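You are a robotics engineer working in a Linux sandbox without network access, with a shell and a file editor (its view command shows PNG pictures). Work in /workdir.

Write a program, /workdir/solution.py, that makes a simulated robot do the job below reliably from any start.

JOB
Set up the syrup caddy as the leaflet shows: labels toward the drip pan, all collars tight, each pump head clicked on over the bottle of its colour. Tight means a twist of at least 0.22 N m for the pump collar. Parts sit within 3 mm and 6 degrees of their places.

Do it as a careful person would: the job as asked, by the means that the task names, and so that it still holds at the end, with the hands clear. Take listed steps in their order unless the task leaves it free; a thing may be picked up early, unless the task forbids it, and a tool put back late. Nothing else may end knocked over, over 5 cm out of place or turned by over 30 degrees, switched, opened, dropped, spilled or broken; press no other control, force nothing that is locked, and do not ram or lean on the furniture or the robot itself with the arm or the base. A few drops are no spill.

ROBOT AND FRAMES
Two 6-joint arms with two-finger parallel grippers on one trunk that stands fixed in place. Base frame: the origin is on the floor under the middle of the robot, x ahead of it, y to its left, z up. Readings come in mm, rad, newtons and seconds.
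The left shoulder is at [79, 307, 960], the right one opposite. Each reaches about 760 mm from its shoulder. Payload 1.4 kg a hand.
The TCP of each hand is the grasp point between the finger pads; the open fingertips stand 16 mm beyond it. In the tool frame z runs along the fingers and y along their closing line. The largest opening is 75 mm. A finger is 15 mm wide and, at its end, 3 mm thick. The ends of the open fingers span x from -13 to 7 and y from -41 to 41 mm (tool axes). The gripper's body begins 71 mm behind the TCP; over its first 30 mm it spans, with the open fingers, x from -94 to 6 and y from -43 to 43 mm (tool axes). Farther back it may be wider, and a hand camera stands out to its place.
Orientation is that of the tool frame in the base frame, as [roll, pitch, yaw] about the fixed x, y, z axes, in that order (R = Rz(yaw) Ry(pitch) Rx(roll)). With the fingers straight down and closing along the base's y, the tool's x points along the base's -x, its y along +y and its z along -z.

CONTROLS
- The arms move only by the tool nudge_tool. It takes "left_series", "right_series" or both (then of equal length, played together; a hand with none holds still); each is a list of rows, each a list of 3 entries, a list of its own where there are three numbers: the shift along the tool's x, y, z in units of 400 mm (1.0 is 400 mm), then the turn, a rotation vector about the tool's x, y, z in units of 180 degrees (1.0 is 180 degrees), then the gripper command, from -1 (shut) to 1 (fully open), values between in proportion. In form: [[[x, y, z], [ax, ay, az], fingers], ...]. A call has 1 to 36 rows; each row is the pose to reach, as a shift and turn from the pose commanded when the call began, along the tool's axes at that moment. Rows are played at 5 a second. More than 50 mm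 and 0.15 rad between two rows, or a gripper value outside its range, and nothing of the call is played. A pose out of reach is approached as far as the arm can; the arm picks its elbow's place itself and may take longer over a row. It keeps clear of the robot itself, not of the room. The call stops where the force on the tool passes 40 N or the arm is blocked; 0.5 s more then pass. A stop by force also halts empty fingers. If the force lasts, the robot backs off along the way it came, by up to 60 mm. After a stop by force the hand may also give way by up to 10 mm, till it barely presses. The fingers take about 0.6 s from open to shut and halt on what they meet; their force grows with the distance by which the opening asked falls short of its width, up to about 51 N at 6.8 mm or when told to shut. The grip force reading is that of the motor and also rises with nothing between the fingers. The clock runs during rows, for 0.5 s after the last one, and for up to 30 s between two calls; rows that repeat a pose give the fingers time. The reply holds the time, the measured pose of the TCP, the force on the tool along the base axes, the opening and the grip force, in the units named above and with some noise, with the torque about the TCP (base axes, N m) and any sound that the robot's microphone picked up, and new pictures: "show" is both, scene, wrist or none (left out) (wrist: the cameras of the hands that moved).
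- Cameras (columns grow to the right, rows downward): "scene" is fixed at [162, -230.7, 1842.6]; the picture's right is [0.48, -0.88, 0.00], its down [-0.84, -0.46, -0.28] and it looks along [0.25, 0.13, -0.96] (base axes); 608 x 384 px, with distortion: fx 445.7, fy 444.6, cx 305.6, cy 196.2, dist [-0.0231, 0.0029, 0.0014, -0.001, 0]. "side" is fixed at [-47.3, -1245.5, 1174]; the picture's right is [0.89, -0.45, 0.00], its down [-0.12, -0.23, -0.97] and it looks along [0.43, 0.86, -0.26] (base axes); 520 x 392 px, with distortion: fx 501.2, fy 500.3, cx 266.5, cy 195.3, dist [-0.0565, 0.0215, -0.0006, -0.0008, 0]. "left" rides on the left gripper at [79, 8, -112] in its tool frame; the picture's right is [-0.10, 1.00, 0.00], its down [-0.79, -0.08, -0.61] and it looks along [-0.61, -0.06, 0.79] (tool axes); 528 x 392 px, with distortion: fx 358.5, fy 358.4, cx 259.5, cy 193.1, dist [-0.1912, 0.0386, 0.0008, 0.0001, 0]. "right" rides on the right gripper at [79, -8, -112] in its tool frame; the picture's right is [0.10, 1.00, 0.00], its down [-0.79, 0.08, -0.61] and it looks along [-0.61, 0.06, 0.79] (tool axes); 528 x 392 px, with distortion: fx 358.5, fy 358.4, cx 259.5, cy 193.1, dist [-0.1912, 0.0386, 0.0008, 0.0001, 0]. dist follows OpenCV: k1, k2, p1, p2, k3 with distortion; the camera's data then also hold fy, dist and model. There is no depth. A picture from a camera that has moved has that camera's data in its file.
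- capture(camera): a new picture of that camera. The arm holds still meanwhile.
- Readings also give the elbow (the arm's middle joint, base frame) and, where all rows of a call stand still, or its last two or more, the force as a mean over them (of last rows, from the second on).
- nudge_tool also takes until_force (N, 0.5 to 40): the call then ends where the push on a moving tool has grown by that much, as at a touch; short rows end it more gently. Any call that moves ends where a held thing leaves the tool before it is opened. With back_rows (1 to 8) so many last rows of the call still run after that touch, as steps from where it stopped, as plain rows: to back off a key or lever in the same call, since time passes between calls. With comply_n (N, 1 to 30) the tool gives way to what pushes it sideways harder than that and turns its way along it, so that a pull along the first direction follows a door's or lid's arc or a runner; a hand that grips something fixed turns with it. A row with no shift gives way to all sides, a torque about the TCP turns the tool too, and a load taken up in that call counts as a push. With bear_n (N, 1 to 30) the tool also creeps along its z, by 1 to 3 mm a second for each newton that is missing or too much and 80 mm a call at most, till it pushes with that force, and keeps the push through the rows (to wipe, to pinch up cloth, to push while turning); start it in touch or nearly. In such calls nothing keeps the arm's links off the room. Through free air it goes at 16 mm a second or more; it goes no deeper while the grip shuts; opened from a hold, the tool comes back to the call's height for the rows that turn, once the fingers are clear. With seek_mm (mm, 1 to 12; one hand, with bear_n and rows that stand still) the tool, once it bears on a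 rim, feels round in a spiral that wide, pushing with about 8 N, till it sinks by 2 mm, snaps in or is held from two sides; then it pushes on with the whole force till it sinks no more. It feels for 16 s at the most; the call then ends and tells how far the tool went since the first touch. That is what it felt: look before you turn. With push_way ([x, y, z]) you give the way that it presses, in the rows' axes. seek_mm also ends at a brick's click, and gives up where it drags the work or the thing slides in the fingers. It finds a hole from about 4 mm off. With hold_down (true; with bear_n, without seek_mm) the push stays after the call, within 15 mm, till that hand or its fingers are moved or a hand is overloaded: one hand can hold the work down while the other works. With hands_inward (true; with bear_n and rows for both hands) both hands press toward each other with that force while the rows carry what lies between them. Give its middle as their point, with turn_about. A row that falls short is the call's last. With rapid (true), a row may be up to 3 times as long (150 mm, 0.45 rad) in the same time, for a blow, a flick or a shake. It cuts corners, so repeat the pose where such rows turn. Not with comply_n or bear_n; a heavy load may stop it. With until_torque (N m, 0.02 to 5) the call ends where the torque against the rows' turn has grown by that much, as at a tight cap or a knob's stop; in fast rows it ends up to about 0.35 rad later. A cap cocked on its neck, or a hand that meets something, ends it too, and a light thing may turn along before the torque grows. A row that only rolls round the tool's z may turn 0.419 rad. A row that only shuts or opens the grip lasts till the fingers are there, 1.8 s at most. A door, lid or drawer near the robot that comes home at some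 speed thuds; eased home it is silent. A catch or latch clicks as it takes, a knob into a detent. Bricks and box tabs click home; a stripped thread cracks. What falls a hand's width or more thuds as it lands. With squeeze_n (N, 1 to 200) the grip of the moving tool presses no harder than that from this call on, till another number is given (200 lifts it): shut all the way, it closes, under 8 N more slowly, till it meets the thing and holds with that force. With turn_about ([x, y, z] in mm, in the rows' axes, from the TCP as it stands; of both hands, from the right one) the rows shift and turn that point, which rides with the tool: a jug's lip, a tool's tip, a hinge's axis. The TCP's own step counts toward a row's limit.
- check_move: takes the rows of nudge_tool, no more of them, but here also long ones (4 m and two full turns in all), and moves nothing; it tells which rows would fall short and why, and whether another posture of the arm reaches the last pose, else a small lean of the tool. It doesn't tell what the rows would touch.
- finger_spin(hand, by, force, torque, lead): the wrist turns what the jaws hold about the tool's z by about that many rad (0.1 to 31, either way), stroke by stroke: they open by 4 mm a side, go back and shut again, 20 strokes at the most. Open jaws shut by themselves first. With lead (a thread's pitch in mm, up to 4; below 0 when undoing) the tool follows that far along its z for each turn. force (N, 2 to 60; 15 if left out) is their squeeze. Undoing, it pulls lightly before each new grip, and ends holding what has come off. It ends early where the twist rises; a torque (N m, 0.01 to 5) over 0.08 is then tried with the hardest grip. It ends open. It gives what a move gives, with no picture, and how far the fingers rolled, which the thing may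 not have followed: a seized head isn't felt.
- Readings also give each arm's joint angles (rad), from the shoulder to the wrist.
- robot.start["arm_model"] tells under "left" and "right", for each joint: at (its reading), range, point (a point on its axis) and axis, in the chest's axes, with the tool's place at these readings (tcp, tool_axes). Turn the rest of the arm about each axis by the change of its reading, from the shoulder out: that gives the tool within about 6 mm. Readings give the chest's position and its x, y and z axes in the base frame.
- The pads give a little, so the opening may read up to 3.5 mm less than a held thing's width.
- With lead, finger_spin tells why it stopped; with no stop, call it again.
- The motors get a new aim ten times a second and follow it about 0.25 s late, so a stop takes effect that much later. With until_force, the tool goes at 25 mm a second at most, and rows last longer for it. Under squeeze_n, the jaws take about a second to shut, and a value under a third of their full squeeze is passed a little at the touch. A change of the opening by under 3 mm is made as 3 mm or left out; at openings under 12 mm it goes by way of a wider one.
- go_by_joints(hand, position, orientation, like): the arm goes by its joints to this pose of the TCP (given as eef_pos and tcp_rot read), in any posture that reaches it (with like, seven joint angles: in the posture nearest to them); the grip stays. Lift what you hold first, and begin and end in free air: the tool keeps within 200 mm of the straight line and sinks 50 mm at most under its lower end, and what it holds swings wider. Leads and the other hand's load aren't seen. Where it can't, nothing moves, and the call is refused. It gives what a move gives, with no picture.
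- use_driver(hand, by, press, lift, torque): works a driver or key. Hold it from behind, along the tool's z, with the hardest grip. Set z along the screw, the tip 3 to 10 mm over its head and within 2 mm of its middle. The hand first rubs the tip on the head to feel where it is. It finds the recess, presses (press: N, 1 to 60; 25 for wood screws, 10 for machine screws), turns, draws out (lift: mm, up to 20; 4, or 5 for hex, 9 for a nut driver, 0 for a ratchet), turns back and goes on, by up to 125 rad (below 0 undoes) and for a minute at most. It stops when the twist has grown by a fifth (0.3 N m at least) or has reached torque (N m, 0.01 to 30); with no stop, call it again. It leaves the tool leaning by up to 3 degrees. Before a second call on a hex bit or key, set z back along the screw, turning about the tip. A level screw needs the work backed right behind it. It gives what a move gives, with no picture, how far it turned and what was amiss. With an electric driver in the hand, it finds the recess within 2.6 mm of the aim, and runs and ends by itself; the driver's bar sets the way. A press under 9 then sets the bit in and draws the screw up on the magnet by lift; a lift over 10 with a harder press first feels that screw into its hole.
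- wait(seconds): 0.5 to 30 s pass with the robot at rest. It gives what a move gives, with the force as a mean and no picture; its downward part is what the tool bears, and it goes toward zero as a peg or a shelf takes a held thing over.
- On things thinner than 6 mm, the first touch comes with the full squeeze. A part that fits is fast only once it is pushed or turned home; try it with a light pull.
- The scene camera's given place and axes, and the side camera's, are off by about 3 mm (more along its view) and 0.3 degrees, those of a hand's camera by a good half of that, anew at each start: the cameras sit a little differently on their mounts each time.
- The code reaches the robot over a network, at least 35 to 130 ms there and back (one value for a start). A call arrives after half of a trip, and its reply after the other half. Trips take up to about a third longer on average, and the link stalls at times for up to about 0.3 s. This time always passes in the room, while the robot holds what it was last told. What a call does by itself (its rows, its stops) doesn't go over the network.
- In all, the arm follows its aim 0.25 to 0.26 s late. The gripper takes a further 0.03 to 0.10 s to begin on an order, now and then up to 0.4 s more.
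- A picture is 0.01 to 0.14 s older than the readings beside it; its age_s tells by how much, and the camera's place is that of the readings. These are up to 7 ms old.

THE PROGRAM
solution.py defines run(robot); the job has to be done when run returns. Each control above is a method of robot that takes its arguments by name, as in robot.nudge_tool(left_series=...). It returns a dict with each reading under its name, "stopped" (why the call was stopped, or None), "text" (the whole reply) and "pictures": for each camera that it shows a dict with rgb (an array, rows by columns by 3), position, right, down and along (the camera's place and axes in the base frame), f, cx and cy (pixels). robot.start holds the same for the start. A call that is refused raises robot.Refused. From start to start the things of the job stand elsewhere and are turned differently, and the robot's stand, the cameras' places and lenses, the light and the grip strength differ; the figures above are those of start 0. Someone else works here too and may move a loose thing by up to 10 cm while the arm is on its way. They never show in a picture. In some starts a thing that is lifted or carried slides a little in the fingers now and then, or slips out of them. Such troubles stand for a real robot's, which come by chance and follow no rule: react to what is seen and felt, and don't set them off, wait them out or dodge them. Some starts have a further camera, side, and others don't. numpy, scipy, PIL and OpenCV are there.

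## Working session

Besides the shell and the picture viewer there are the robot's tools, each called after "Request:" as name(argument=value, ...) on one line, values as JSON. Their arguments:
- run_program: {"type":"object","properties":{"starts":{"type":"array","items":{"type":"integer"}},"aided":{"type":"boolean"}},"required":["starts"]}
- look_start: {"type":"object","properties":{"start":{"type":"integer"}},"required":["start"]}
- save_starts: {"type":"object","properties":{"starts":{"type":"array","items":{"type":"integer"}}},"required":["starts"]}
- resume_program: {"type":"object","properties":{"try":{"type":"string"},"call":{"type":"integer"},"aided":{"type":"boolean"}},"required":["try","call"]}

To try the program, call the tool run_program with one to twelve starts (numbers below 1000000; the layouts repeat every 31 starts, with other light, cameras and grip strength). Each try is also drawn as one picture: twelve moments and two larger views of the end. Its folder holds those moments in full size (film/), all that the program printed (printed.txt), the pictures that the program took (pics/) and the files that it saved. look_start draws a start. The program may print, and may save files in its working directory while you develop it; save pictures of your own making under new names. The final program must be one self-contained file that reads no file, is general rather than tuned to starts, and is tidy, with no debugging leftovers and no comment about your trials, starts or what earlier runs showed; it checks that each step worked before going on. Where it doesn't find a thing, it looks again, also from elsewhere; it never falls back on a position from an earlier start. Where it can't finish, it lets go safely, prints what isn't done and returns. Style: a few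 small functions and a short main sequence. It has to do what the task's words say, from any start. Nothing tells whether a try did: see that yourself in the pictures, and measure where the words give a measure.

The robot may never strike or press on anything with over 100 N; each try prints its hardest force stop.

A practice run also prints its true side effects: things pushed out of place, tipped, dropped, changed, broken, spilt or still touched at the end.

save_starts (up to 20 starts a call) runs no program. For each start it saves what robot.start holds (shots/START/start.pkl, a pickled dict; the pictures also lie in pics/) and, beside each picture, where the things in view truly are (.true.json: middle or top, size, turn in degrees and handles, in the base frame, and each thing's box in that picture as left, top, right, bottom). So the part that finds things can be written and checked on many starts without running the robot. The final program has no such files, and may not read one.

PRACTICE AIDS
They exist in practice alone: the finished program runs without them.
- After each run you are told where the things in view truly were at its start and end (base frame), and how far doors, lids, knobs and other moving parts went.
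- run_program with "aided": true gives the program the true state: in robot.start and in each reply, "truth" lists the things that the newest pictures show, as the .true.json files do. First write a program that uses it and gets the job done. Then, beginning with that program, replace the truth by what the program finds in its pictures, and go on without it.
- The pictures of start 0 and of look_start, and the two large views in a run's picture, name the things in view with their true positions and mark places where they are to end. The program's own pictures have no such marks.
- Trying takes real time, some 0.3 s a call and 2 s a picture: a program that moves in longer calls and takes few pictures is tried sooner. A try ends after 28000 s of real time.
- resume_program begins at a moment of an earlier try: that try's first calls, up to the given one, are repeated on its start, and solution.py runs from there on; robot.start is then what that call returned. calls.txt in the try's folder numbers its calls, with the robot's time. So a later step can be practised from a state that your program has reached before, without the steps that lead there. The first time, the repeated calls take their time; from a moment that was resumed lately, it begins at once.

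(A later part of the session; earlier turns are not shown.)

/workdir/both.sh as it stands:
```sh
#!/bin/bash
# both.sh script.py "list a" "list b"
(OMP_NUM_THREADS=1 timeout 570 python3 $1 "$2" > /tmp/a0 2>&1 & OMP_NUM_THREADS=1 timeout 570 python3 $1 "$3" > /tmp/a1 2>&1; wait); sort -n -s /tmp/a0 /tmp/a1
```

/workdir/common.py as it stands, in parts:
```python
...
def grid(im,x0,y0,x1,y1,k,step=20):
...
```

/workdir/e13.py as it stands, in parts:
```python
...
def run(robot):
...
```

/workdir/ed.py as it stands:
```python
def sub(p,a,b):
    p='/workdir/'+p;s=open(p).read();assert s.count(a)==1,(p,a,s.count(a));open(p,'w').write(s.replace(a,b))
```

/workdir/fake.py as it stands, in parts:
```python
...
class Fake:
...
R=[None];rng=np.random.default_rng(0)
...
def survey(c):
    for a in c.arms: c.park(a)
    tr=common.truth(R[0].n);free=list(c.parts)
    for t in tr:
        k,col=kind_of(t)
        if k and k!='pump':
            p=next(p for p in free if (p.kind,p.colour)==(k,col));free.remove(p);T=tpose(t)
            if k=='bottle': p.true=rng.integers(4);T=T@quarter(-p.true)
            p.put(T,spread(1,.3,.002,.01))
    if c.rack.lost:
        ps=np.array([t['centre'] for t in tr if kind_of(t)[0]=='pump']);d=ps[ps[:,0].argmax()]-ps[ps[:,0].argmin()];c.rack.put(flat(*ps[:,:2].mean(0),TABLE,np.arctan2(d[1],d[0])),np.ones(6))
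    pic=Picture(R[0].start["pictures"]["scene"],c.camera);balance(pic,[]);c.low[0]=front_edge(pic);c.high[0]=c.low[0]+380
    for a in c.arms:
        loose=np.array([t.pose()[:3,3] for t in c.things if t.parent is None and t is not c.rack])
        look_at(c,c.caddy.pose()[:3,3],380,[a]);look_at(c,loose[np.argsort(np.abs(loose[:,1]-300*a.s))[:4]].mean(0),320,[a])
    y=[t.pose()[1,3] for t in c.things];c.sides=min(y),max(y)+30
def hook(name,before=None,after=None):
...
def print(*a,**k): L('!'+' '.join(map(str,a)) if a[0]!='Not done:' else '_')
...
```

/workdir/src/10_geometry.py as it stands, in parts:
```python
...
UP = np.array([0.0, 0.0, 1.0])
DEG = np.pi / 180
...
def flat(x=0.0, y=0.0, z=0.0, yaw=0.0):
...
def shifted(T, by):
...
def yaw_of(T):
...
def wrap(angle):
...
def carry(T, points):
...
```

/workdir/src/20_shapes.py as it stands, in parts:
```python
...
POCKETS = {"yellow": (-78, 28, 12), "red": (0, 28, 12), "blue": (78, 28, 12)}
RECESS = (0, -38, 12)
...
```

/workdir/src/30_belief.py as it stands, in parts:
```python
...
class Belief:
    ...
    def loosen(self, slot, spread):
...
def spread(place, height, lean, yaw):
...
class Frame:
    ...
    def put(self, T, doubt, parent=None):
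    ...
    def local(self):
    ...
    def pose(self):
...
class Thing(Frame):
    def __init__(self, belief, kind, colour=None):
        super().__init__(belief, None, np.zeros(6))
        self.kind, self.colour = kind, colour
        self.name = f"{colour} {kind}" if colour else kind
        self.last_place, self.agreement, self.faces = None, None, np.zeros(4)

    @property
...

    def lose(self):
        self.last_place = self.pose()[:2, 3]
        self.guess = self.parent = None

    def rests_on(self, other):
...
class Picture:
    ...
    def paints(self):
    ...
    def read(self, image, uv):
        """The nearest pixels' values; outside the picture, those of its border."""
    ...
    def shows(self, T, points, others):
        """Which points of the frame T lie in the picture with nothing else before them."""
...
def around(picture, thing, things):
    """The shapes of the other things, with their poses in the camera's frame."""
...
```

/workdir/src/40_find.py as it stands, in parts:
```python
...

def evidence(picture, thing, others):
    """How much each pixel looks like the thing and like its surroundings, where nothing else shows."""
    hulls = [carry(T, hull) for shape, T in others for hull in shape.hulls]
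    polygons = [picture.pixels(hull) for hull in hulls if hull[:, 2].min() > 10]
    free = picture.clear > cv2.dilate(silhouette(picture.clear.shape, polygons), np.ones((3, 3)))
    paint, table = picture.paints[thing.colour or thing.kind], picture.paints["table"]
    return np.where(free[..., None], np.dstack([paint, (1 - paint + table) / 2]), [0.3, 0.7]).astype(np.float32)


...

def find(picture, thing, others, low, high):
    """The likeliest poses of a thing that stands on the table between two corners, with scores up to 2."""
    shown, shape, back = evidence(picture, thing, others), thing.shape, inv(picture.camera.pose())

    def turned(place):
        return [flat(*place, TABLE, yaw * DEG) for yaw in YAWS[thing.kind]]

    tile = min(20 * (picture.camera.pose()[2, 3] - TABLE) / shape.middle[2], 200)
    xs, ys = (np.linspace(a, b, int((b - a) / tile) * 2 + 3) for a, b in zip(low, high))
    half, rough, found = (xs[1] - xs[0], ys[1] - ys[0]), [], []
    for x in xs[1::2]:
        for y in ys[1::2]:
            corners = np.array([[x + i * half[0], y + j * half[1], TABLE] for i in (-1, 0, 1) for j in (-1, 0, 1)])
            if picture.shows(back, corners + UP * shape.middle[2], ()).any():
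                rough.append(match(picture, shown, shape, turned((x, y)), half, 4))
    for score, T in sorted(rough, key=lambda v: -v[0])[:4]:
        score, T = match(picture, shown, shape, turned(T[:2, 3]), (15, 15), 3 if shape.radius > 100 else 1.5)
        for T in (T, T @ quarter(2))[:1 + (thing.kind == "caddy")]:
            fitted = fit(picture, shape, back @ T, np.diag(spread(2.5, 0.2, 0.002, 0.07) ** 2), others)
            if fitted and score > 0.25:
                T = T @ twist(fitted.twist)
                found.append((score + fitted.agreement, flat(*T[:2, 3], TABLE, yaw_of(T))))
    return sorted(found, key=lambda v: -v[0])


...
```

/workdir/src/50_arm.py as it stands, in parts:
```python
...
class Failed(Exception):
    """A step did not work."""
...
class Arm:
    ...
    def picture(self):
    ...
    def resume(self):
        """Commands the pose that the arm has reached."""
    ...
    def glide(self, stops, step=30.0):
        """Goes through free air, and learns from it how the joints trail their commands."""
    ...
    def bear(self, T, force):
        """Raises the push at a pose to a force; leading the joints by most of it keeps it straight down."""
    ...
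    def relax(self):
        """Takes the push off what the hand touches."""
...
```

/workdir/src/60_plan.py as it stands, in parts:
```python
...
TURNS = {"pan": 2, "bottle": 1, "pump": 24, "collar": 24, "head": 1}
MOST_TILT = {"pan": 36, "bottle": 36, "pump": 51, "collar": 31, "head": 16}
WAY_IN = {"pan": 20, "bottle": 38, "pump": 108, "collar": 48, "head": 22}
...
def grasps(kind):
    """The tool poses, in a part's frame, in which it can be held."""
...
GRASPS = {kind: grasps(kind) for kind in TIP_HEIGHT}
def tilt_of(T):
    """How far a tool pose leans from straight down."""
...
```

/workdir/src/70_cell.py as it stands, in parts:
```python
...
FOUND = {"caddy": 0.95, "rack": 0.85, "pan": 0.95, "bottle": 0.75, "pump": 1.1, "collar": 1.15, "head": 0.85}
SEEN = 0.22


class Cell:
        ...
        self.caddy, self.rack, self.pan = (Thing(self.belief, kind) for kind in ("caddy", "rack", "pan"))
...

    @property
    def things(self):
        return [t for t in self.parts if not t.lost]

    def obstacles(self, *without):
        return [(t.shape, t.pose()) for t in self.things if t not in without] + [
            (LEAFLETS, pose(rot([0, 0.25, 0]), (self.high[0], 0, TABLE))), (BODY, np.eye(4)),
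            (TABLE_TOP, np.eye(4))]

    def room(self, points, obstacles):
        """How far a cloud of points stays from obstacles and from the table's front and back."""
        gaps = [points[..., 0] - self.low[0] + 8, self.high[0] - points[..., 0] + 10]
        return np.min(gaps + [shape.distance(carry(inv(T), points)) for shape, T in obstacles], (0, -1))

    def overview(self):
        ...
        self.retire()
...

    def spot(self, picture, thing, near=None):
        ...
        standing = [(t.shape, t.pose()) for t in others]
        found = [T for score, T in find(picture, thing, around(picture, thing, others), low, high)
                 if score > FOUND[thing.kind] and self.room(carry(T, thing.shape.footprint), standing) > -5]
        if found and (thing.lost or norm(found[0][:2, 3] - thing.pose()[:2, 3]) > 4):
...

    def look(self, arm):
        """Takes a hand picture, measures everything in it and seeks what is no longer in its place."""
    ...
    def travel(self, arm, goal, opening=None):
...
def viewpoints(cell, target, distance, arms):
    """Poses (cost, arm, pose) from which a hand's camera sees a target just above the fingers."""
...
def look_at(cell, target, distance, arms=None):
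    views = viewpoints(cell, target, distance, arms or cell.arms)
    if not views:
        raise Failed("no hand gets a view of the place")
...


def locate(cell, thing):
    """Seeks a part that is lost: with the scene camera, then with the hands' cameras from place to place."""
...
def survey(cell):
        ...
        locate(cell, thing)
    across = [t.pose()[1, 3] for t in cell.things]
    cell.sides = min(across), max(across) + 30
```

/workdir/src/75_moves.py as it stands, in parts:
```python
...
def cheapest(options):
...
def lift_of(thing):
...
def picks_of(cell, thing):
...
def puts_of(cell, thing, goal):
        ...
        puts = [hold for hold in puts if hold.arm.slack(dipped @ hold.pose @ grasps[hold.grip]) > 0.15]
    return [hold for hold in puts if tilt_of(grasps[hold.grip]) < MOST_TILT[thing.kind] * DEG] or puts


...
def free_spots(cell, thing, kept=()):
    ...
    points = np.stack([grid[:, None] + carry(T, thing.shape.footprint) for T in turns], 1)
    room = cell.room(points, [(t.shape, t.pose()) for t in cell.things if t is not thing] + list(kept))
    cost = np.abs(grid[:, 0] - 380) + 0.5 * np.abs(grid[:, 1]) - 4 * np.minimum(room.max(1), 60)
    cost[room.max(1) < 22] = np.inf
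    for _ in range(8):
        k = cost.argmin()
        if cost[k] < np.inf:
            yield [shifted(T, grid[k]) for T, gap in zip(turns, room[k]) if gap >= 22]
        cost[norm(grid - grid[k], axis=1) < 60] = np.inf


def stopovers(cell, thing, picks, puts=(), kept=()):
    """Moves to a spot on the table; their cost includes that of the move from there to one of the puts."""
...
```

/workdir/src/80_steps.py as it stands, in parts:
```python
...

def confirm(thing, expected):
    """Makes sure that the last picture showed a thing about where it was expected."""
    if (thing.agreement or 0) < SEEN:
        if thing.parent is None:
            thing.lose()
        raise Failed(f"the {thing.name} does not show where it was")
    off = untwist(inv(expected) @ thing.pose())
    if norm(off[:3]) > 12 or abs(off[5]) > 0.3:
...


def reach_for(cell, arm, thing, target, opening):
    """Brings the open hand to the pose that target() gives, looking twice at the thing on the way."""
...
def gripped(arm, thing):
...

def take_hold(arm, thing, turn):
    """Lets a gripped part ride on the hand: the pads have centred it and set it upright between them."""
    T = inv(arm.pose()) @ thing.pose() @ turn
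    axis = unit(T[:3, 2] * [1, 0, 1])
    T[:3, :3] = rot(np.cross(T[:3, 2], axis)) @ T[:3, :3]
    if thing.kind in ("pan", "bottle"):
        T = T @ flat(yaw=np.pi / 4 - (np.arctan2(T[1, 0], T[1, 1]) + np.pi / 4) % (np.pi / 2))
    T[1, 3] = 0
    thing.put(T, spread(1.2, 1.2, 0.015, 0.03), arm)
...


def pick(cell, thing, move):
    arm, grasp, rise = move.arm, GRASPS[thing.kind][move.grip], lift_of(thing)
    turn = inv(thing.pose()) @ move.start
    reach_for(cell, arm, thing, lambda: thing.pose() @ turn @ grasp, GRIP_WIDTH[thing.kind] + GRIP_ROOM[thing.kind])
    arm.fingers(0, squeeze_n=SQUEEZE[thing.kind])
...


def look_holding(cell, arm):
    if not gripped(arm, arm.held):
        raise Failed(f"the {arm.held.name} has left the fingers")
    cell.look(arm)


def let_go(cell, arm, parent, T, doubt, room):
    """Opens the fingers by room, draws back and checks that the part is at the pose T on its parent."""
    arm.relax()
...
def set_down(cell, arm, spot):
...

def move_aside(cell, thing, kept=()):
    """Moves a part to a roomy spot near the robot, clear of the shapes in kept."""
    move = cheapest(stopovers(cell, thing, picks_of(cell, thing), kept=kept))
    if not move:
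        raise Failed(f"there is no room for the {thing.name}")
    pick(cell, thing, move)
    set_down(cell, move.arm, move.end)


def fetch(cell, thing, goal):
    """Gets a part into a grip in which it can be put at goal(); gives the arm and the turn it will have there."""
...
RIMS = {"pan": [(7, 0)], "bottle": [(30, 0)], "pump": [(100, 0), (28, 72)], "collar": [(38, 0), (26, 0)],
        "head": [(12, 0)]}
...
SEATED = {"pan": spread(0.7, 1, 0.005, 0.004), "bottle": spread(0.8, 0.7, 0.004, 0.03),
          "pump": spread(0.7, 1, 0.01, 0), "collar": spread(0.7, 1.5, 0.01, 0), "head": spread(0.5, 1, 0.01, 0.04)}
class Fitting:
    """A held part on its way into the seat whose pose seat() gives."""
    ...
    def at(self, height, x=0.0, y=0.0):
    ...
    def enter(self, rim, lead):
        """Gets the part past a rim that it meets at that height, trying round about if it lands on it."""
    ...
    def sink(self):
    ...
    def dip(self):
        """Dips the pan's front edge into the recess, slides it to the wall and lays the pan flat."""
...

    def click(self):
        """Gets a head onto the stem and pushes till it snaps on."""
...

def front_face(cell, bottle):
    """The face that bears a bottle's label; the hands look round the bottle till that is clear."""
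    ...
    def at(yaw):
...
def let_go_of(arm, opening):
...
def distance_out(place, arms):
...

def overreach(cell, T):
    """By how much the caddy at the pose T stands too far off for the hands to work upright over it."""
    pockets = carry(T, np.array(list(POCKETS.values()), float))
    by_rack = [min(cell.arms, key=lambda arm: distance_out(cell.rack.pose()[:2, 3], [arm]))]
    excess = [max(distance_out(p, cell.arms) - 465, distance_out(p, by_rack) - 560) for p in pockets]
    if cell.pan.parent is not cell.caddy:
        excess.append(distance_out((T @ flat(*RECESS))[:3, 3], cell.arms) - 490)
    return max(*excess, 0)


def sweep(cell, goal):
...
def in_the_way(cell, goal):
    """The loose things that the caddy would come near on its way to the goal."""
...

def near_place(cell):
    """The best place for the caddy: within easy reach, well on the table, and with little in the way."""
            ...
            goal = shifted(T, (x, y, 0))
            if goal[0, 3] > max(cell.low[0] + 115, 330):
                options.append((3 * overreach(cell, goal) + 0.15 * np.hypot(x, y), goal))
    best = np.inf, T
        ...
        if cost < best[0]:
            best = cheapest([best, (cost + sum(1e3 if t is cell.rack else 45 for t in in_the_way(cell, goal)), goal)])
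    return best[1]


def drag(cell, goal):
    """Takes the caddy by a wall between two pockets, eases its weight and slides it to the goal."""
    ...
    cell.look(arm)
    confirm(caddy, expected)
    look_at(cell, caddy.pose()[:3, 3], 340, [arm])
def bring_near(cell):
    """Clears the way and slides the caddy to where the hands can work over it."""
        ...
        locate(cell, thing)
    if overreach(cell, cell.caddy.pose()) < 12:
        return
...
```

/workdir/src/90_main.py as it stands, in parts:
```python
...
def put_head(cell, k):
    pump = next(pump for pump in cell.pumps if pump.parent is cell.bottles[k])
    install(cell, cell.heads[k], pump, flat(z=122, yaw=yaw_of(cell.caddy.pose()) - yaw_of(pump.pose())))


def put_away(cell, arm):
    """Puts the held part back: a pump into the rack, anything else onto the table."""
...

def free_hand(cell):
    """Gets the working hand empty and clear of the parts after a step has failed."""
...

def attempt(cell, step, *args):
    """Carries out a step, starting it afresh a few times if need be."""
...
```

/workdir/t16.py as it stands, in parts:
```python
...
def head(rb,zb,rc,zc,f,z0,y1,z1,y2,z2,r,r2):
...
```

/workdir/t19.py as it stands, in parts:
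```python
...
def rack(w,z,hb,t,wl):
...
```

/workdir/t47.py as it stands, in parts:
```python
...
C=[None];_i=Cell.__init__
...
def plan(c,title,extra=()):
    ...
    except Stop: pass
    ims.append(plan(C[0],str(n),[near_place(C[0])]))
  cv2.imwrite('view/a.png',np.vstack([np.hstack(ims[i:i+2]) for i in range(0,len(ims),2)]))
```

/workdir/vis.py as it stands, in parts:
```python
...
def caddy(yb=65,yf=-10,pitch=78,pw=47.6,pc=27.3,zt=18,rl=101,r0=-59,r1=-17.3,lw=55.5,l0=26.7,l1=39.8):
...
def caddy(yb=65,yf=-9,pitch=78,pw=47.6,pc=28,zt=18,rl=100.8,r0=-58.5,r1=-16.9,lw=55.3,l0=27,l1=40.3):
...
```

```bash
cd /workdir && python3 - <<'E'
from ed import sub
# --- things
sub('src/30_belief.py','''        self.last_place, self.agreement, self.faces = None, None, np.zeros(4)
''','''        self.last_place, self.agreement, self.faces, self.clicked = None, None, np.zeros(4), False
''')
sub('src/30_belief.py','''    def lose(self):
        self.last_place = self.pose()[:2, 3]
        self.guess = self.parent = None
''','''    @property
    def base(self):
        """The part that stands on the table and bears this one."""
        return self.parent.base if isinstance(self.parent, Thing) else self

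    @property
    def missing(self):
        """Whether the last picture showed its place without it."""
        return self.agreement is not None and self.agreement < 0.25

    def lose(self):
        self.last_place = self.pose()[:2, 3]
        self.guess = self.parent = self.agreement = None
''')
sub('src/70_cell.py','SEEN = 0.22\n','')
sub('src/40_find.py','''def evidence(picture, thing, others):
    """How much each pixel looks like the thing and like its surroundings, where nothing else shows."""''','''def evidence(picture, group, others):
    """How much each pixel looks like a group of things and like their surroundings, where nothing else shows."""''')
sub('src/40_find.py','''    paint, table = picture.paints[thing.colour or thing.kind], picture.paints["table"]
''','''    paint, table = np.max([picture.paints[t.colour or t.kind] for t in group], 0), picture.paints["table"]
''')
sub('src/40_find.py','''def find(picture, thing, others, low, high):
    """The likeliest poses of a thing that stands on the table between two corners, with scores up to 2."""
    shown, shape, back = evidence(picture, thing, others), thing.shape, inv(picture.camera.pose())
''','''def find(picture, thing, load, others, low, high):
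    """The likeliest poses of a thing that stands on the table between two corners, with scores up to 2."""
    shown, shape, back = evidence(picture, [thing, *load], others), thing.shape, inv(picture.camera.pose())
''')
sub('src/70_cell.py','''        found = [T for score, T in find(picture, thing, around(picture, thing, others), low, high)
''','''        load = [t for t in self.parts if t.base is thing]
        found = [T for score, T in find(picture, thing, load, around(picture, thing, others), low, high)
''')
sub('src/70_cell.py','''    views = viewpoints(cell, target, distance, arms or cell.arms)
''','''    views = viewpoints(cell, target, distance, arms or [arm for arm in cell.arms if not arm.held])
''')
sub('src/70_cell.py','''    across = [t.pose()[1, 3] for t in cell.things]
    cell.sides = min(across), max(across) + 30
''','''    across = [t.pose()[1, 3] for t in cell.things]
    cell.sides = min(across) - 20, max(across) + 30
''')
# --- moves
sub('src/75_moves.py','''    return [hold for hold in puts if tilt_of(grasps[hold.grip]) < MOST_TILT[thing.kind] * DEG] or puts
''','''    excess = [tilt_of(grasps[hold.grip]) - MOST_TILT[thing.kind] * DEG for hold in puts]
    puts = [hold._replace(cost=hold.cost + (over > 0) * (4 + 20 * over)) for hold, over in zip(puts, excess)]
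    return sorted(puts, key=lambda hold: hold.cost)
''')
sub('src/75_moves.py','''    cost = np.abs(grid[:, 0] - 380) + 0.5 * np.abs(grid[:, 1]) - 4 * np.minimum(room.max(1), 60)
    cost[room.max(1) < 22] = np.inf
    for _ in range(8):
        k = cost.argmin()
        if cost[k] < np.inf:
            yield [shifted(T, grid[k]) for T, gap in zip(turns, room[k]) if gap >= 22]
        cost[norm(grid - grid[k], axis=1) < 60] = np.inf
''','''    room[(points[..., 1].min(-1) < cell.sides[0]) | (points[..., 1].max(-1) > cell.sides[1])] = 0
    most = room.max(1)
    cost = np.abs(grid[:, 0] - 380) + 0.5 * np.abs(grid[:, 1]) - 4 * np.minimum(most, 60) + 100 * (most < 22)
    cost[most < 12] = np.inf
    for _ in range(14):
        k = cost.argmin()
        if cost[k] < np.inf:
            yield [shifted(T, grid[k]) for T, gap in zip(turns, room[k]) if gap >= min(22, most[k] - 2)]
        cost[norm(grid - grid[k], axis=1) < 60] = np.inf
''')
# --- steps
sub('src/80_steps.py','''def confirm(thing, expected):
    """Makes sure that the last picture showed a thing about where it was expected."""
    if (thing.agreement or 0) < SEEN:
        if thing.parent is None:
            thing.lose()
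        raise Failed(f"the {thing.name} does not show where it was")
''','''def confirm(cell, thing, expected):
    """Makes sure that the last picture showed a thing about where it was expected."""
    if thing.agreement is None or thing.missing:
        if thing.parent:
            cell.belief.loosen(thing.slot, spread(3, 3, 0.02, 0.05))
            look_at(cell, carry(thing.pose(), thing.shape.middle), 300)
        if thing.missing or not thing.parent:
            (thing.base if thing.base.missing else thing).lose()
        raise Failed(f"the {thing.name} does not show where it was")
''')
s=open('/workdir/src/80_steps.py').read().replace('confirm(thing, expected)','confirm(cell, thing, expected)').replace('confirm(caddy, expected)','confirm(cell, caddy, expected)');open('/workdir/src/80_steps.py','w').write(s)
sub('src/80_steps.py','''def pick(cell, thing, move):
    arm, grasp, rise = move.arm, GRASPS[thing.kind][move.grip], lift_of(thing)
    turn = inv(thing.pose()) @ move.start
    reach_for(''','''def grip(cell, thing, arm, grasp, start):
    """Grips a part; start is that one of its like-looking poses to which the grasp belongs."""
    turn = inv(thing.pose()) @ start
    reach_for(''')
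sub('src/80_steps.py','''    take_hold(arm, thing, turn)
    arm.glide([shifted(arm.pose(), UP * rise)], 12)
''','''    take_hold(arm, thing, turn)


def pick(cell, thing, move):
    rise = lift_of(thing)
    grip(cell, thing, move.arm, GRASPS[thing.kind][move.grip], move.start)
    move.arm.glide([shifted(move.arm.pose(), UP * rise)], 12)
''')
sub('src/80_steps.py','''        raise Failed(f"the {arm.held.name} has left the fingers")
    cell.look(arm)
''','''        raise Failed(f"the {arm.held.name} has left the fingers")
    cell.look(arm)
    if cell.caddy.missing:
        cell.caddy.lose()
        raise Failed("the caddy has moved")
''')
sub('src/80_steps.py','''    """Moves a part to a roomy spot near the robot, clear of the shapes in kept."""
    move = cheapest(stopovers(cell, thing, picks_of(cell, thing), kept=kept))
    if not move:
        raise Failed(f"there is no room for the {thing.name}")
    pick(cell, thing, move)
    set_down(cell, move.arm, move.end)
''','''    """Moves a part to a roomy spot near the robot, clear of the shapes in kept; tells whether there was one."""
    move = cheapest(stopovers(cell, thing, picks_of(cell, thing), kept=kept))
    if move:
        pick(cell, thing, move)
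        set_down(cell, move.arm, move.end)
    return bool(move)
''')
a=s.index('    def click(self):');b=s.index('def front_face')
sub('src/80_steps.py',s[a:b],'''    def push(self):
        """Pushes a head that is on its stem till it snaps on."""
        self.arm.heard = ""
        try:
            for force in (14, 22, 30, 30):
                if "snap" not in self.arm.heard:
                    self.arm.bear(self.at(0), force)
            self.arm.resume()
        except Stopped as trouble:
            print(trouble)
        self.thing.clicked = "snap" in self.arm.heard

    def carry_out(self):
        """Takes the part to its seat and fits it; draws it out again if it does not go in."""
        kind, seat = self.thing.kind, self.seat()
        self.cell.travel(self.arm, self.at(WAY_IN[kind] + 4))
        try:
            if kind == "head":
                self.enter(*RIMS[kind][0])
                self.push()
            elif kind == "pan":
                self.dip()
            else:
                self.sink()
        except Failed:
            self.arm.relax()
            self.arm.glide([shifted(self.arm.pose(), UP * (seat[2, 3] + WAY_IN[kind] - self.thing.pose()[2, 3]))], 8)
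            raise


def sits(thing, parent, T):
    """Whether a part is at the pose T on its parent, or at one that looks the same."""
    if thing.parent is not parent:
        return False
    off, turns = inv(T) @ thing.local(), TURNS[thing.kind]
    return norm(off[:3, 3]) < 3 and abs(wrap(yaw_of(off) * turns)) / turns < 5.5 * DEG


def install(cell, thing, parent, T):
    """Puts a part into its seat, which has the pose T on the parent."""
    locate(cell, parent)
    locate(cell, thing)
    if sits(thing, parent, T):
        return
    arm, turn = fetch(cell, thing, lambda: parent.pose() @ T)
    Fitting(cell, arm, lambda: parent.pose() @ T @ turn).carry_out()
    let_go(cell, arm, parent, T @ turn, SEATED[thing.kind], 5 if thing is cell.pan else 12)
    if thing is cell.pan:
        thing.put(T @ turn, spread(4, 2, 0.02, 0.02), parent)
        look_at(cell, thing.pose()[:3, 3], 300)
    if thing.missing or not sits(thing, parent, T):
        raise Failed(f"the {thing.name} does not sit right")


def push_again(cell, head, T):
    """Takes a new grip on a head that sits on its stem, and pushes it home."""
    pump, hold = head.parent, cheapest(puts_of(cell, head, head.pose()))
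    if not hold:
        raise Failed(f"there is no way to reach the {head.name}")
    grip(cell, head, hold.arm, GRASPS["head"][hold.grip], hold.pose)
    Fitting(cell, hold.arm, lambda: pump.pose() @ T).push()
    let_go(cell, hold.arm, pump, T, SEATED["head"], 12)


''')
sub('src/80_steps.py','''    """By how much the caddy at the pose T stands too far off for the hands to work upright over it."""
    pockets = carry(T, np.array(list(POCKETS.values()), float))
    by_rack = [min(cell.arms, key=lambda arm: distance_out(cell.rack.pose()[:2, 3], [arm]))]
    excess = [max(distance_out(p, cell.arms) - 465, distance_out(p, by_rack) - 560) for p in pockets]
    if cell.pan.parent is not cell.caddy:
        excess.append(distance_out((T @ flat(*RECESS))[:3, 3], cell.arms) - 490)
    return max(*excess, 0)
''','''    """By how much the caddy at the pose T stands too far off for the hands to fit the next parts."""
    if cell.pan.parent is not cell.caddy:
        return max(distance_out((T @ flat(*RECESS))[:3, 3], cell.arms) - 480, 0)
    pockets = carry(T, np.array(list(POCKETS.values()), float))
    by_rack = [min(cell.arms, key=lambda arm: distance_out(cell.rack.pose()[:2, 3], [arm]))]
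    return max(0, *(max(distance_out(p, cell.arms) - 465, distance_out(p, by_rack) - 560) for p in pockets))
''')
sub('src/80_steps.py','''def near_place(cell):''','''def near_place(cell, fixed):''')
sub('src/80_steps.py','''            if goal[0, 3] > max(cell.low[0] + 115, 330):
''','''            corner = carry(goal, cell.caddy.shape.footprint).min(0)
            if goal[0, 3] > 330 and corner[0] > cell.low[0] + 20 and corner[1] > cell.sides[0]:
''')
sub('src/80_steps.py','''            best = cheapest([best, (cost + sum(1e3 if t is cell.rack else 45 for t in in_the_way(cell, goal)), goal)])
''','''            cost += sum(np.inf if t in fixed else 150 if t is cell.pan else 45 for t in in_the_way(cell, goal))
            best = cheapest([best, (cost, goal)])
''')
s=open('/workdir/src/80_steps.py').read();a=s.index('    if overreach(cell, cell.caddy.pose()) < 12:')
open('/workdir/src/80_steps.py','w').write(s[:a]+'''    fixed = [cell.rack]
    for _ in range(10):
        goal = near_place(cell, fixed)
        blocking = in_the_way(cell, goal)
        if overreach(cell, cell.caddy.pose()) < overreach(cell, goal) + 12:
            return
        if not blocking:
            return drag(cell, goal)
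        if not move_aside(cell, blocking[0], [(cell.caddy.shape, T) for T in sweep(cell, goal)]):
            fixed.append(blocking[0])


''')
sub('src/90_main.py','''    pump = next(pump for pump in cell.pumps if pump.parent is cell.bottles[k])
    install(cell, cell.heads[k], pump, flat(z=122, yaw=yaw_of(cell.caddy.pose()) - yaw_of(pump.pose())))
''','''    head, pump = cell.heads[k], next(pump for pump in cell.pumps if pump.parent is cell.bottles[k])
    T = flat(z=122, yaw=yaw_of(cell.caddy.pose()) - yaw_of(pump.pose()))
    if head.parent is not pump:
        install(cell, head, pump, T)
    if not head.clicked:
        push_again(cell, head, T)
    if not head.clicked:
        raise Failed(f"the {head.name} does not click on")
''')
s=open('/workdir/src/90_main.py').read();a=s.index('def free_hand');b=s.index('def attempt')
sub('src/90_main.py',s[a:b],'''def recover(cell):
    """Gets the hands empty and clear of the parts after a step has failed."""
    for arm in cell.arms:
        if arm.held and not gripped(arm, arm.held):
            arm.held.lose()
            arm.held = None
        if arm.grip == -1 and not arm.held:
            let_go_of(arm, arm.opening + 12)
    if cell.sides:
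        locate(cell, cell.caddy)
    for arm in cell.arms:
        if arm.held:
            put_away(cell, arm)


''')
sub('src/90_main.py','free_hand(cell)','recover(cell)')
sub('t47.py','near_place(C[0])','near_place(C[0],[C[0].rack])')
sub('fake.py','c.sides=min(y),max(y)+30','c.sides=min(y)-20,max(y)+30')
E
grep -n "    locate(cell, cell.caddy)" src/90_main.py; ./both.sh fake.py "range(0,31,2)" "range(1,31,2)" | sed 's/ pu:r25//g; s/ co:[lr][123][05]//g; s/ he:r15//g; s/ T[lr]1[05]\/\(1[6-9][0-9]\|2[0-9][0-9]\)//g; s/ bo:[lr][123][05]//g' | cut -c1-250
```

```text
4:    locate(cell, cell.caddy)
75:        locate(cell, cell.caddy)
0 914s 93p cpu13 pa:r10 v DRAG[-45 -40] over5 o v v pu:r30 pu:r30 pu:r35 he:l15 v
1 420s 92p cpu26 pa:l35 v DRAG[-105   20] over0 pa:l20(32) v pa:l20(32) v pa:l20(32) v pa:l20(32) v !put_pan: no good grip was found for the pan pa:l20(32) v pa:l20(32) v pa:l20(32) v pa:l20(32) v !put_pan: no good grip was found for the pan pa:l20(3
2 975s 97p cpu16 pa:r15 DRAG[-90 -20] over9 v o v he:l15 v he:l30 v he:l15 v
3 935s 92p cpu19 pa:r20 v DRAG[-120  -20] over1 v pu:r30 pu:r30 pu:r35 he:l15 he:l10 v he:l35 v
4 917s 90p cpu14 pa:r10 DRAG[-60 -40] over6 o v o v he:l15 v
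5 991s 101p cpu18 pa:r20 v DRAG[-165  -20] over0 o v v he:l15 v he:l15 v he:l15 v
6 900s 89p cpu13 pa:r15 DRAG[-75   0] over0 o v v he:l10 v
7 985s 100p cpu22 pa:r20 v v DRAG[-135    0] over0 v pu:r30 he:l10 v he:l15 he:l20 v he:l10 v
8 854s 83p cpu11 pa:r10 DRAG[-30   0] over0 o o o pu:r30 he:l15 v
9 969s 96p cpu16 pa:r10 DRAG[-30 -20] over0 v v v he:l15 v he:l10 v
10 921s 91p cpu14 pa:l20 DRAG[-150  -40] over0 o o o v pu:r30 pu:r30 pu:r35 he:l15 v he:l15 he:l15 he:l30 v
11 972s 98p cpu20 DRAG[-30 -60] over44 pa:r20 he:l15 v DRAG[-180    0] over0 o o v pu:r30 he:l25 v he:l20 v
12 976s 97p cpu18 pa:r15 he:l15 v DRAG[-120  -40] over5 o v v pu:r30 he:l10 v he:l15 v
13 966s 97p cpu14 DRAG[-45 -20] over4 pa:r15 DRAG[-15   0] over0 v o pu:r30 v he:l30 v he:l15 v
14 1086s 112p cpu22 DRAG[-30   0] over9 pa:r15 v DRAG[-120    0] over0 bo:l50 v v v pu:r30 v he:l5 v he:l25 v he:l10 v
15 1076s 112p cpu21 DRAG[-45   0] over0 pa:r15 DRAG[-75 -40] over4 bo:l50 v v v pu:r30 v v v he:l15 v he:l30 v
16 889s 85p cpu12 pa:r10 DRAG[-60  20] over3 o v pu:r30 pu:r30 pu:r35 he:l35 v
17 892s 88p cpu14 pa:r15 DRAG[-90   0] over0 v v pu:r30 v
18 955s 93p cpu18 pa:r15 he:l15 v DRAG[-150    0] over0 o v he:l15 v he:l10 v
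19 943s 92p cpu14 pa:r15 DRAG[-105  -40] over2 v pu:r30 v he:l15 v he:l20 v
20 1045s 105p cpu27 DRAG[-75 -60] over30 pa:r20 v DRAG[-135   20] over9 o v pu:r30 pu:r30 v Tl15/150 he:l30(6) v he:l15 he:l35 v he:l35(6) v
21 45s 8p cpu3 DRAG[-30 -60] over49 !put_pan: there is no way to reach the pan or its place !put_pan: there is no way to reach the pan or its place !put_pan: there is no way to reach the pan or its place !put_pan: there is no way to reach the pan or 
22 961s 93p cpu23 pa:r20 he:l15 v DRAG[-150   20] over3 o pu:r30 he:l10 v he:l15 he:l15(6) v he:l10(6) v
23 915s 92p cpu15 pa:r15 DRAG[-120    0] over0 v v he:l10 v he:l10 v
24 942s 94p cpu15 pa:r10 DRAG[-15   0] over0 o v o v he:l15 v he:r10 v
25 981s 97p cpu16 pa:r20 DRAG[-150    0] over0 v o v v he:l10 v he:l15 v
26 1032s 106p cpu20 pa:r30 v v v DRAG[-120  -80] over28 o v o bo:l0 o v v pu:r40 pu:r30 pu:r30 Tl15/140 Tr15/130 he:l20(7) he:r25(9) he:l30 v
27 990s 101p cpu18 pa:r15 DRAG[-60 -40] over0 o v v v v he:l15 v he:l15 v
28 959s 98p cpu17 pa:r10 DRAG[-30   0] over0 o o v v he:l15 v he:l40 v he:l10 v
29 1076s 108p cpu23 pa:l10 v DRAG[-90 -40] over0 pa:l25 v pa:r25 v v v co:l5 v he:l15 v he:l30 v
30 904s 87p cpu12 pa:r10 DRAG[-15   0] over0 o o v o pu:r30 pu:r35 he:l30 v
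```

```bash
cd /workdir && python3 - <<'E'
from ed import sub
sub('src/80_steps.py','''def overreach(cell, T):
    """By how much the caddy at the pose T stands too far off for the hands to fit the next parts."""
    if cell.pan.parent is not cell.caddy:
        return max(distance_out((T @ flat(*RECESS))[:3, 3], cell.arms) - 480, 0)
''','''def pan_puts(cell, T):
    """The ways to put the pan in if the caddy stood at the pose T."""
    caddy, here = cell.caddy, cell.caddy.guess
    caddy.guess = T @ inv(caddy.pose()) @ here
    puts = puts_of(cell, cell.pan, T @ flat(*RECESS))
    caddy.guess = here
    return puts


def overreach(cell, T):
    """By about how much the caddy at the pose T stands too far off for the hands to fit the next parts."""
    if cell.pan.parent is not cell.caddy:
        return 30 * max(min([hold.cost for hold in pan_puts(cell, T)] + [10]) - 2.5, 0)
''')
s=open('/workdir/src/80_steps.py').read();a=s.index('def near_place');b=s.index('def drag')
sub('src/80_steps.py',s[a:b],'''def near_place(cell, fixed):
    """The best place for the caddy: within easy reach, well on the table, and with little in the way."""
    T = cell.caddy.pose()
    best = 3 * overreach(cell, T), T
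    for x, y in sorted(((x, y) for x in range(0, -261, -15) for y in range(-200, 201, 20)), key=norm):
        goal, cost = shifted(T, (x, y, 0)), 20 + 0.15 * np.hypot(x, y)
        corner = carry(goal, cell.caddy.shape.footprint).min(0)
        if cost < best[0] and goal[0, 3] > 330 and corner[0] > cell.low[0] + 20 and corner[1] > cell.sides[0]:
            cost += sum(np.inf if t in fixed else 100 if t is cell.pan else 45 for t in in_the_way(cell, goal))
            if cost < best[0]:
                best = cheapest([best, (cost + 3 * overreach(cell, goal), goal)])
    return best[1]


''')
sub('src/80_steps.py','''        blocking = in_the_way(cell, goal)
        if overreach(cell, cell.caddy.pose()) < overreach(cell, goal) + 12:
            return
        if not blocking:
            return drag(cell, goal)
        if not move_aside(cell, blocking[0], [(cell.caddy.shape, T) for T in sweep(cell, goal)]):
            fixed.append(blocking[0])
''','''        if np.allclose(goal, cell.caddy.pose()):
            return
        blocking = in_the_way(cell, goal)
        if not blocking:
            return drag(cell, goal)
        puts = pan_puts(cell, goal) if blocking[0] is cell.pan else ()
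        if not move_aside(cell, blocking[0], puts, [(cell.caddy.shape, T) for T in sweep(cell, goal)]):
            fixed.append(blocking[0])
''')
sub('src/80_steps.py','''def move_aside(cell, thing, kept=()):
    """Moves a part to a roomy spot near the robot, clear of the shapes in kept; tells whether there was one."""
    move = cheapest(stopovers(cell, thing, picks_of(cell, thing), kept=kept))
''','''def move_aside(cell, thing, puts=(), kept=()):
    """Moves a part to a roomy spot near the robot, clear of the shapes in kept; tells whether there was one."""
    move = cheapest(stopovers(cell, thing, picks_of(cell, thing), puts, kept))
''')
sub('src/90_main.py','''    locate(cell, cell.caddy)
    if not any(hold.cost < 3 for hold in puts_of(cell, cell.pan, cell.caddy.pose() @ flat(*RECESS))):
        bring_near(cell)
''','''    if cell.pan.parent is not cell.caddy:
        bring_near(cell)
''')
E
cat > f.sh <<'E'
./both.sh fake.py "$1" "$2" | sed 's/ pu:r[23][05]//g; s/ co:[lr][123][05]//g; s/ he:r15//g; s/ he:l[123][05] v//g; s/ T[lr]1[05]\/\(1[6-9][0-9]\|2[0-9][0-9]\)//g; s/ bo:[lr][123][05]//g; s/ [ov]\b//g' | cut -c1-250
E
chmod +x f.sh; ./f.sh "range(0,31,2)" "range(1,31,2)"
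```

```text
0 914s 93p cpu13 pa:r10 DRAG[-45 -40] over5
1 867s 204p cpu190 pa:r15 pa:l15 pa:l15 pa:l15 pa:l15 pa:l15 pa:l15 pa:l15 pa:l15 pa:l15 !put_pan: there is no way to reach the pan or its place pa:l15 pa:l15 pa:l15 pa:l15 pa:l15 pa:l15 pa:l15 pa:l15 pa:l15 pa:l15 !put_pan: there is no way to reach 
2 975s 97p cpu16 pa:r15 DRAG[-90 -20] over9
3 935s 92p cpu20 pa:r20 DRAG[-120  -20] over1 he:l15
4 917s 90p cpu13 pa:r10 DRAG[-60 -40] over6
5 991s 101p cpu20 pa:r20 DRAG[-165  -20] over0
6 900s 89p cpu12 pa:r15 DRAG[-75   0] over0
7 985s 100p cpu23 pa:r20 DRAG[-135    0] over0 he:l15
8 854s 83p cpu11 pa:r10 DRAG[-30   0] over0
9 969s 96p cpu16 pa:r10 DRAG[-30 -20] over0
10 921s 91p cpu14 pa:l20 DRAG[-150  -40] over0 he:l15 he:l15
11 1003s 100p cpu19 DRAG[-30 -40] over0 pa:r20 DRAG[-180    0] over0
12 976s 97p cpu18 pa:r15 DRAG[-120  -40] over5
13 961s 96p cpu14 DRAG[-15   0] over0 pa:r25 DRAG[-45 -20] over0
14 1087s 112p cpu22 DRAG[-15   0] over0 pa:r15 DRAG[-135    0] over0 bo:l50 he:l5
15 1055s 112p cpu21 DRAG[-30   0] over0 pa:r15 DRAG[-105  -40] over0 bo:l50
16 889s 85p cpu12 pa:r10 DRAG[-60  20] over3
17 892s 88p cpu13 pa:r15 DRAG[-90   0] over0
18 955s 93p cpu17 pa:r15 DRAG[-150    0] over0
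19 943s 92p cpu13 pa:r15 DRAG[-105  -40] over2
20 1043s 105p cpu28 DRAG[-45 -40] over0 pa:r25 DRAG[-165    0] over7 he:l30(6) he:l15 he:l35(6)
21 990s 101p cpu19 pa:r15 DRAG[-60   0] over0 pa:r25 DRAG[-45 -20] over0 he:l40
22 961s 93p cpu23 pa:r20 DRAG[-150   20] over3 he:l15 he:l15(6) he:l10(6)
23 915s 92p cpu14 pa:r15 DRAG[-120    0] over0
24 942s 94p cpu15 pa:r10 DRAG[-15   0] over0 he:r10
25 981s 97p cpu15 pa:r20 DRAG[-150    0] over0
26 1032s 106p cpu21 pa:r30 DRAG[-120  -80] over28 bo:l0 pu:r40 Tl15/140 Tr15/130 he:l20(7) he:r25(9)
27 990s 101p cpu18 pa:r15 DRAG[-60 -40] over0
28 959s 98p cpu17 pa:r10 DRAG[-30   0] over0 he:l40
29 1001s 104p cpu22 pa:r15 DRAG[-60 -40] over0 pa:r25 co:l5
30 904s 87p cpu12 pa:r10 DRAG[-15   0] over0
```

```bash
cd /workdir && python3 - <<'E'
from ed import sub
sub('src/75_moves.py','''    room = cell.room(points, [(t.shape, t.pose()) for t in cell.things if t is not thing] + list(kept))
    room[(points[..., 1].min(-1) < cell.sides[0]) | (points[..., 1].max(-1) > cell.sides[1])] = 0
''','''    room = cell.room(points, [(t.shape, t.pose()) for t in cell.things if t is not thing])
    room[(points[..., 1].min(-1) < cell.sides[0]) | (points[..., 1].max(-1) > cell.sides[1])] = 0
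    if kept:
        room[cell.room(points, kept) < 23] = 0
''')
E
./f.sh "[1,21]" "[29,13]"; cat > t49.py <<'E'
import sys;exec(open('/workdir/t47.py').read().split("if __name__")[0])
ims=[]
def snap(c,t,m):
    ims.append(plan(c,'%d %s %.1f'%(len(ims),t.name,m.cost),[near_place(c,[c.rack])]))
    if len(ims)==4: raise Stop
hook('pick',snap)
R[0]=Fake(int(sys.argv[1]));R[0].n=int(sys.argv[1])
try: run(R[0])
except Stop: pass
while len(ims)<4: ims.append(plan(C[0],'end'))
cv2.imwrite('view/a.png',np.vstack([np.hstack(ims[i:i+2]) for i in range(0,len(ims),2)]))
E
python3 t49.py 1
```

```text
1 1012s 101p cpu20 pa:l35(33) DRAG[-90  20] over40 pa:l20(7) pa:r30
13 962s 96p cpu14 DRAG[-15   0] over0 pa:r25 DRAG[-45 -20] over0
21 990s 101p cpu19 pa:r15 DRAG[-60   0] over0 pa:r25 DRAG[-45 -20] over0 he:l40
29 1001s 104p cpu24 pa:r15 DRAG[-60 -40] over0 pa:r25 co:l5Traceback (most recent call last):
  File "/workdir/t49.py", line 1, in <module>
    import sys;exec(open('/workdir/t47.py').read().split("if __name__")[0])
               ~~~~^^^^^^^^^^^^^^^^^^^^^^^^^^^^^^^^^^^^^^^^^^^^^^^^^^^^^^^^
  File "<string>", line 2
    import sys;src=open('/workdir/fake.py').read().split("
                                                         ^
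SyntaxError: unterminated string literal (detected at line 2)
```

View /workdir/view/a.png

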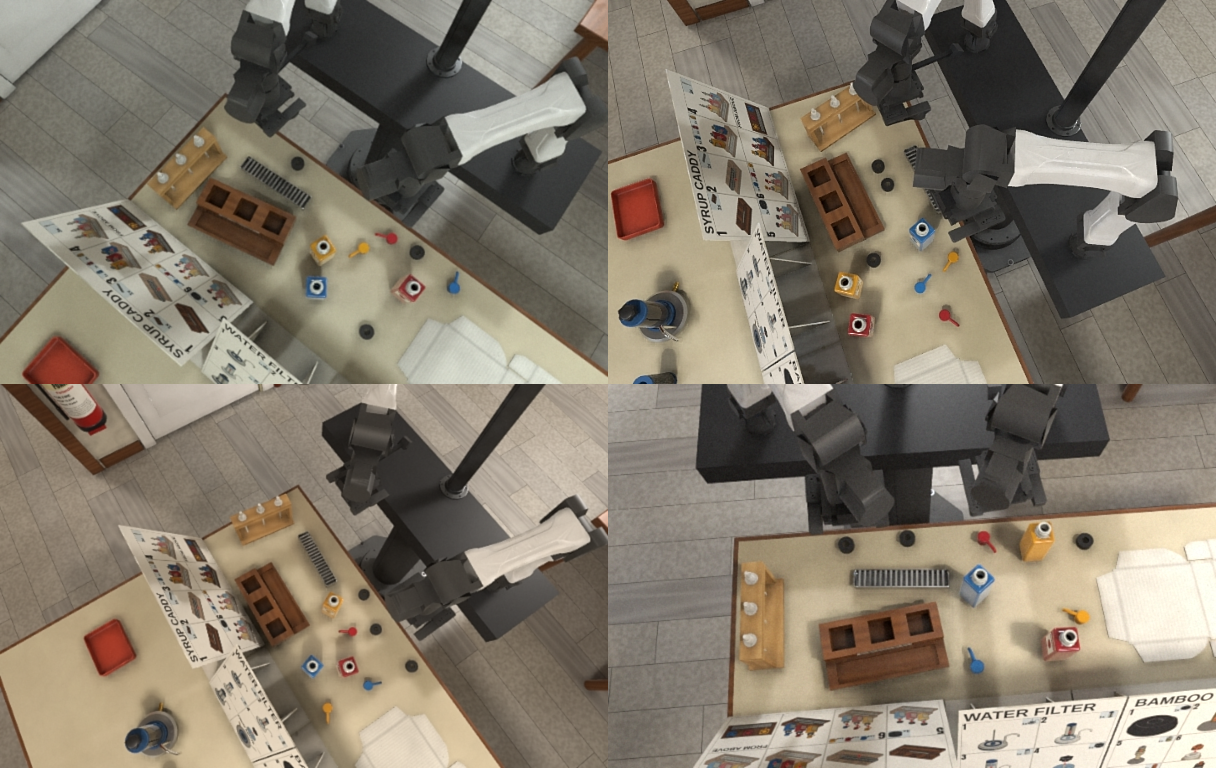

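```bash
cd /workdir && python3 - <<'E'
from ed import sub
sub('src/75_moves.py','''    room[(points[..., 1].min(-1) < cell.sides[0]) | (points[..., 1].max(-1) > cell.sides[1])] = 0
''','''    room[(points[..., 1].min(-1) < cell.sides[0] - 50) | (points[..., 1].max(-1) > cell.sides[1])] = 0
''')
sub('src/70_cell.py','cell.sides = min(across) - 20, max(across) + 30','cell.sides = min(across), max(across) + 30')
sub('src/80_steps.py','corner[1] > cell.sides[0]:','corner[1] > cell.sides[0] - 20:')
sub('fake.py','c.sides=min(y)-20,','c.sides=min(y),')
sub('t49.py','''.split("if __name__")[0])''','''.rsplit("if __name__",1)[0])''')
E
./f.sh "[1,21]" "[29,13]";python3 t49.py 1
```

```text
1 970s 98p cpu19 pa:r10 DRAG[-90  20] over40 pa:r30
13 962s 96p cpu12 DRAG[-15   0] over0 pa:r25 DRAG[-45 -20] over0
21 990s 101p cpu18 pa:r15 DRAG[-60   0] over0 pa:r25 DRAG[-45 -20] over0 he:l40
29 1001s 104p cpu23 pa:r15 DRAG[-60 -40] over0 pa:r25 co:l5
```

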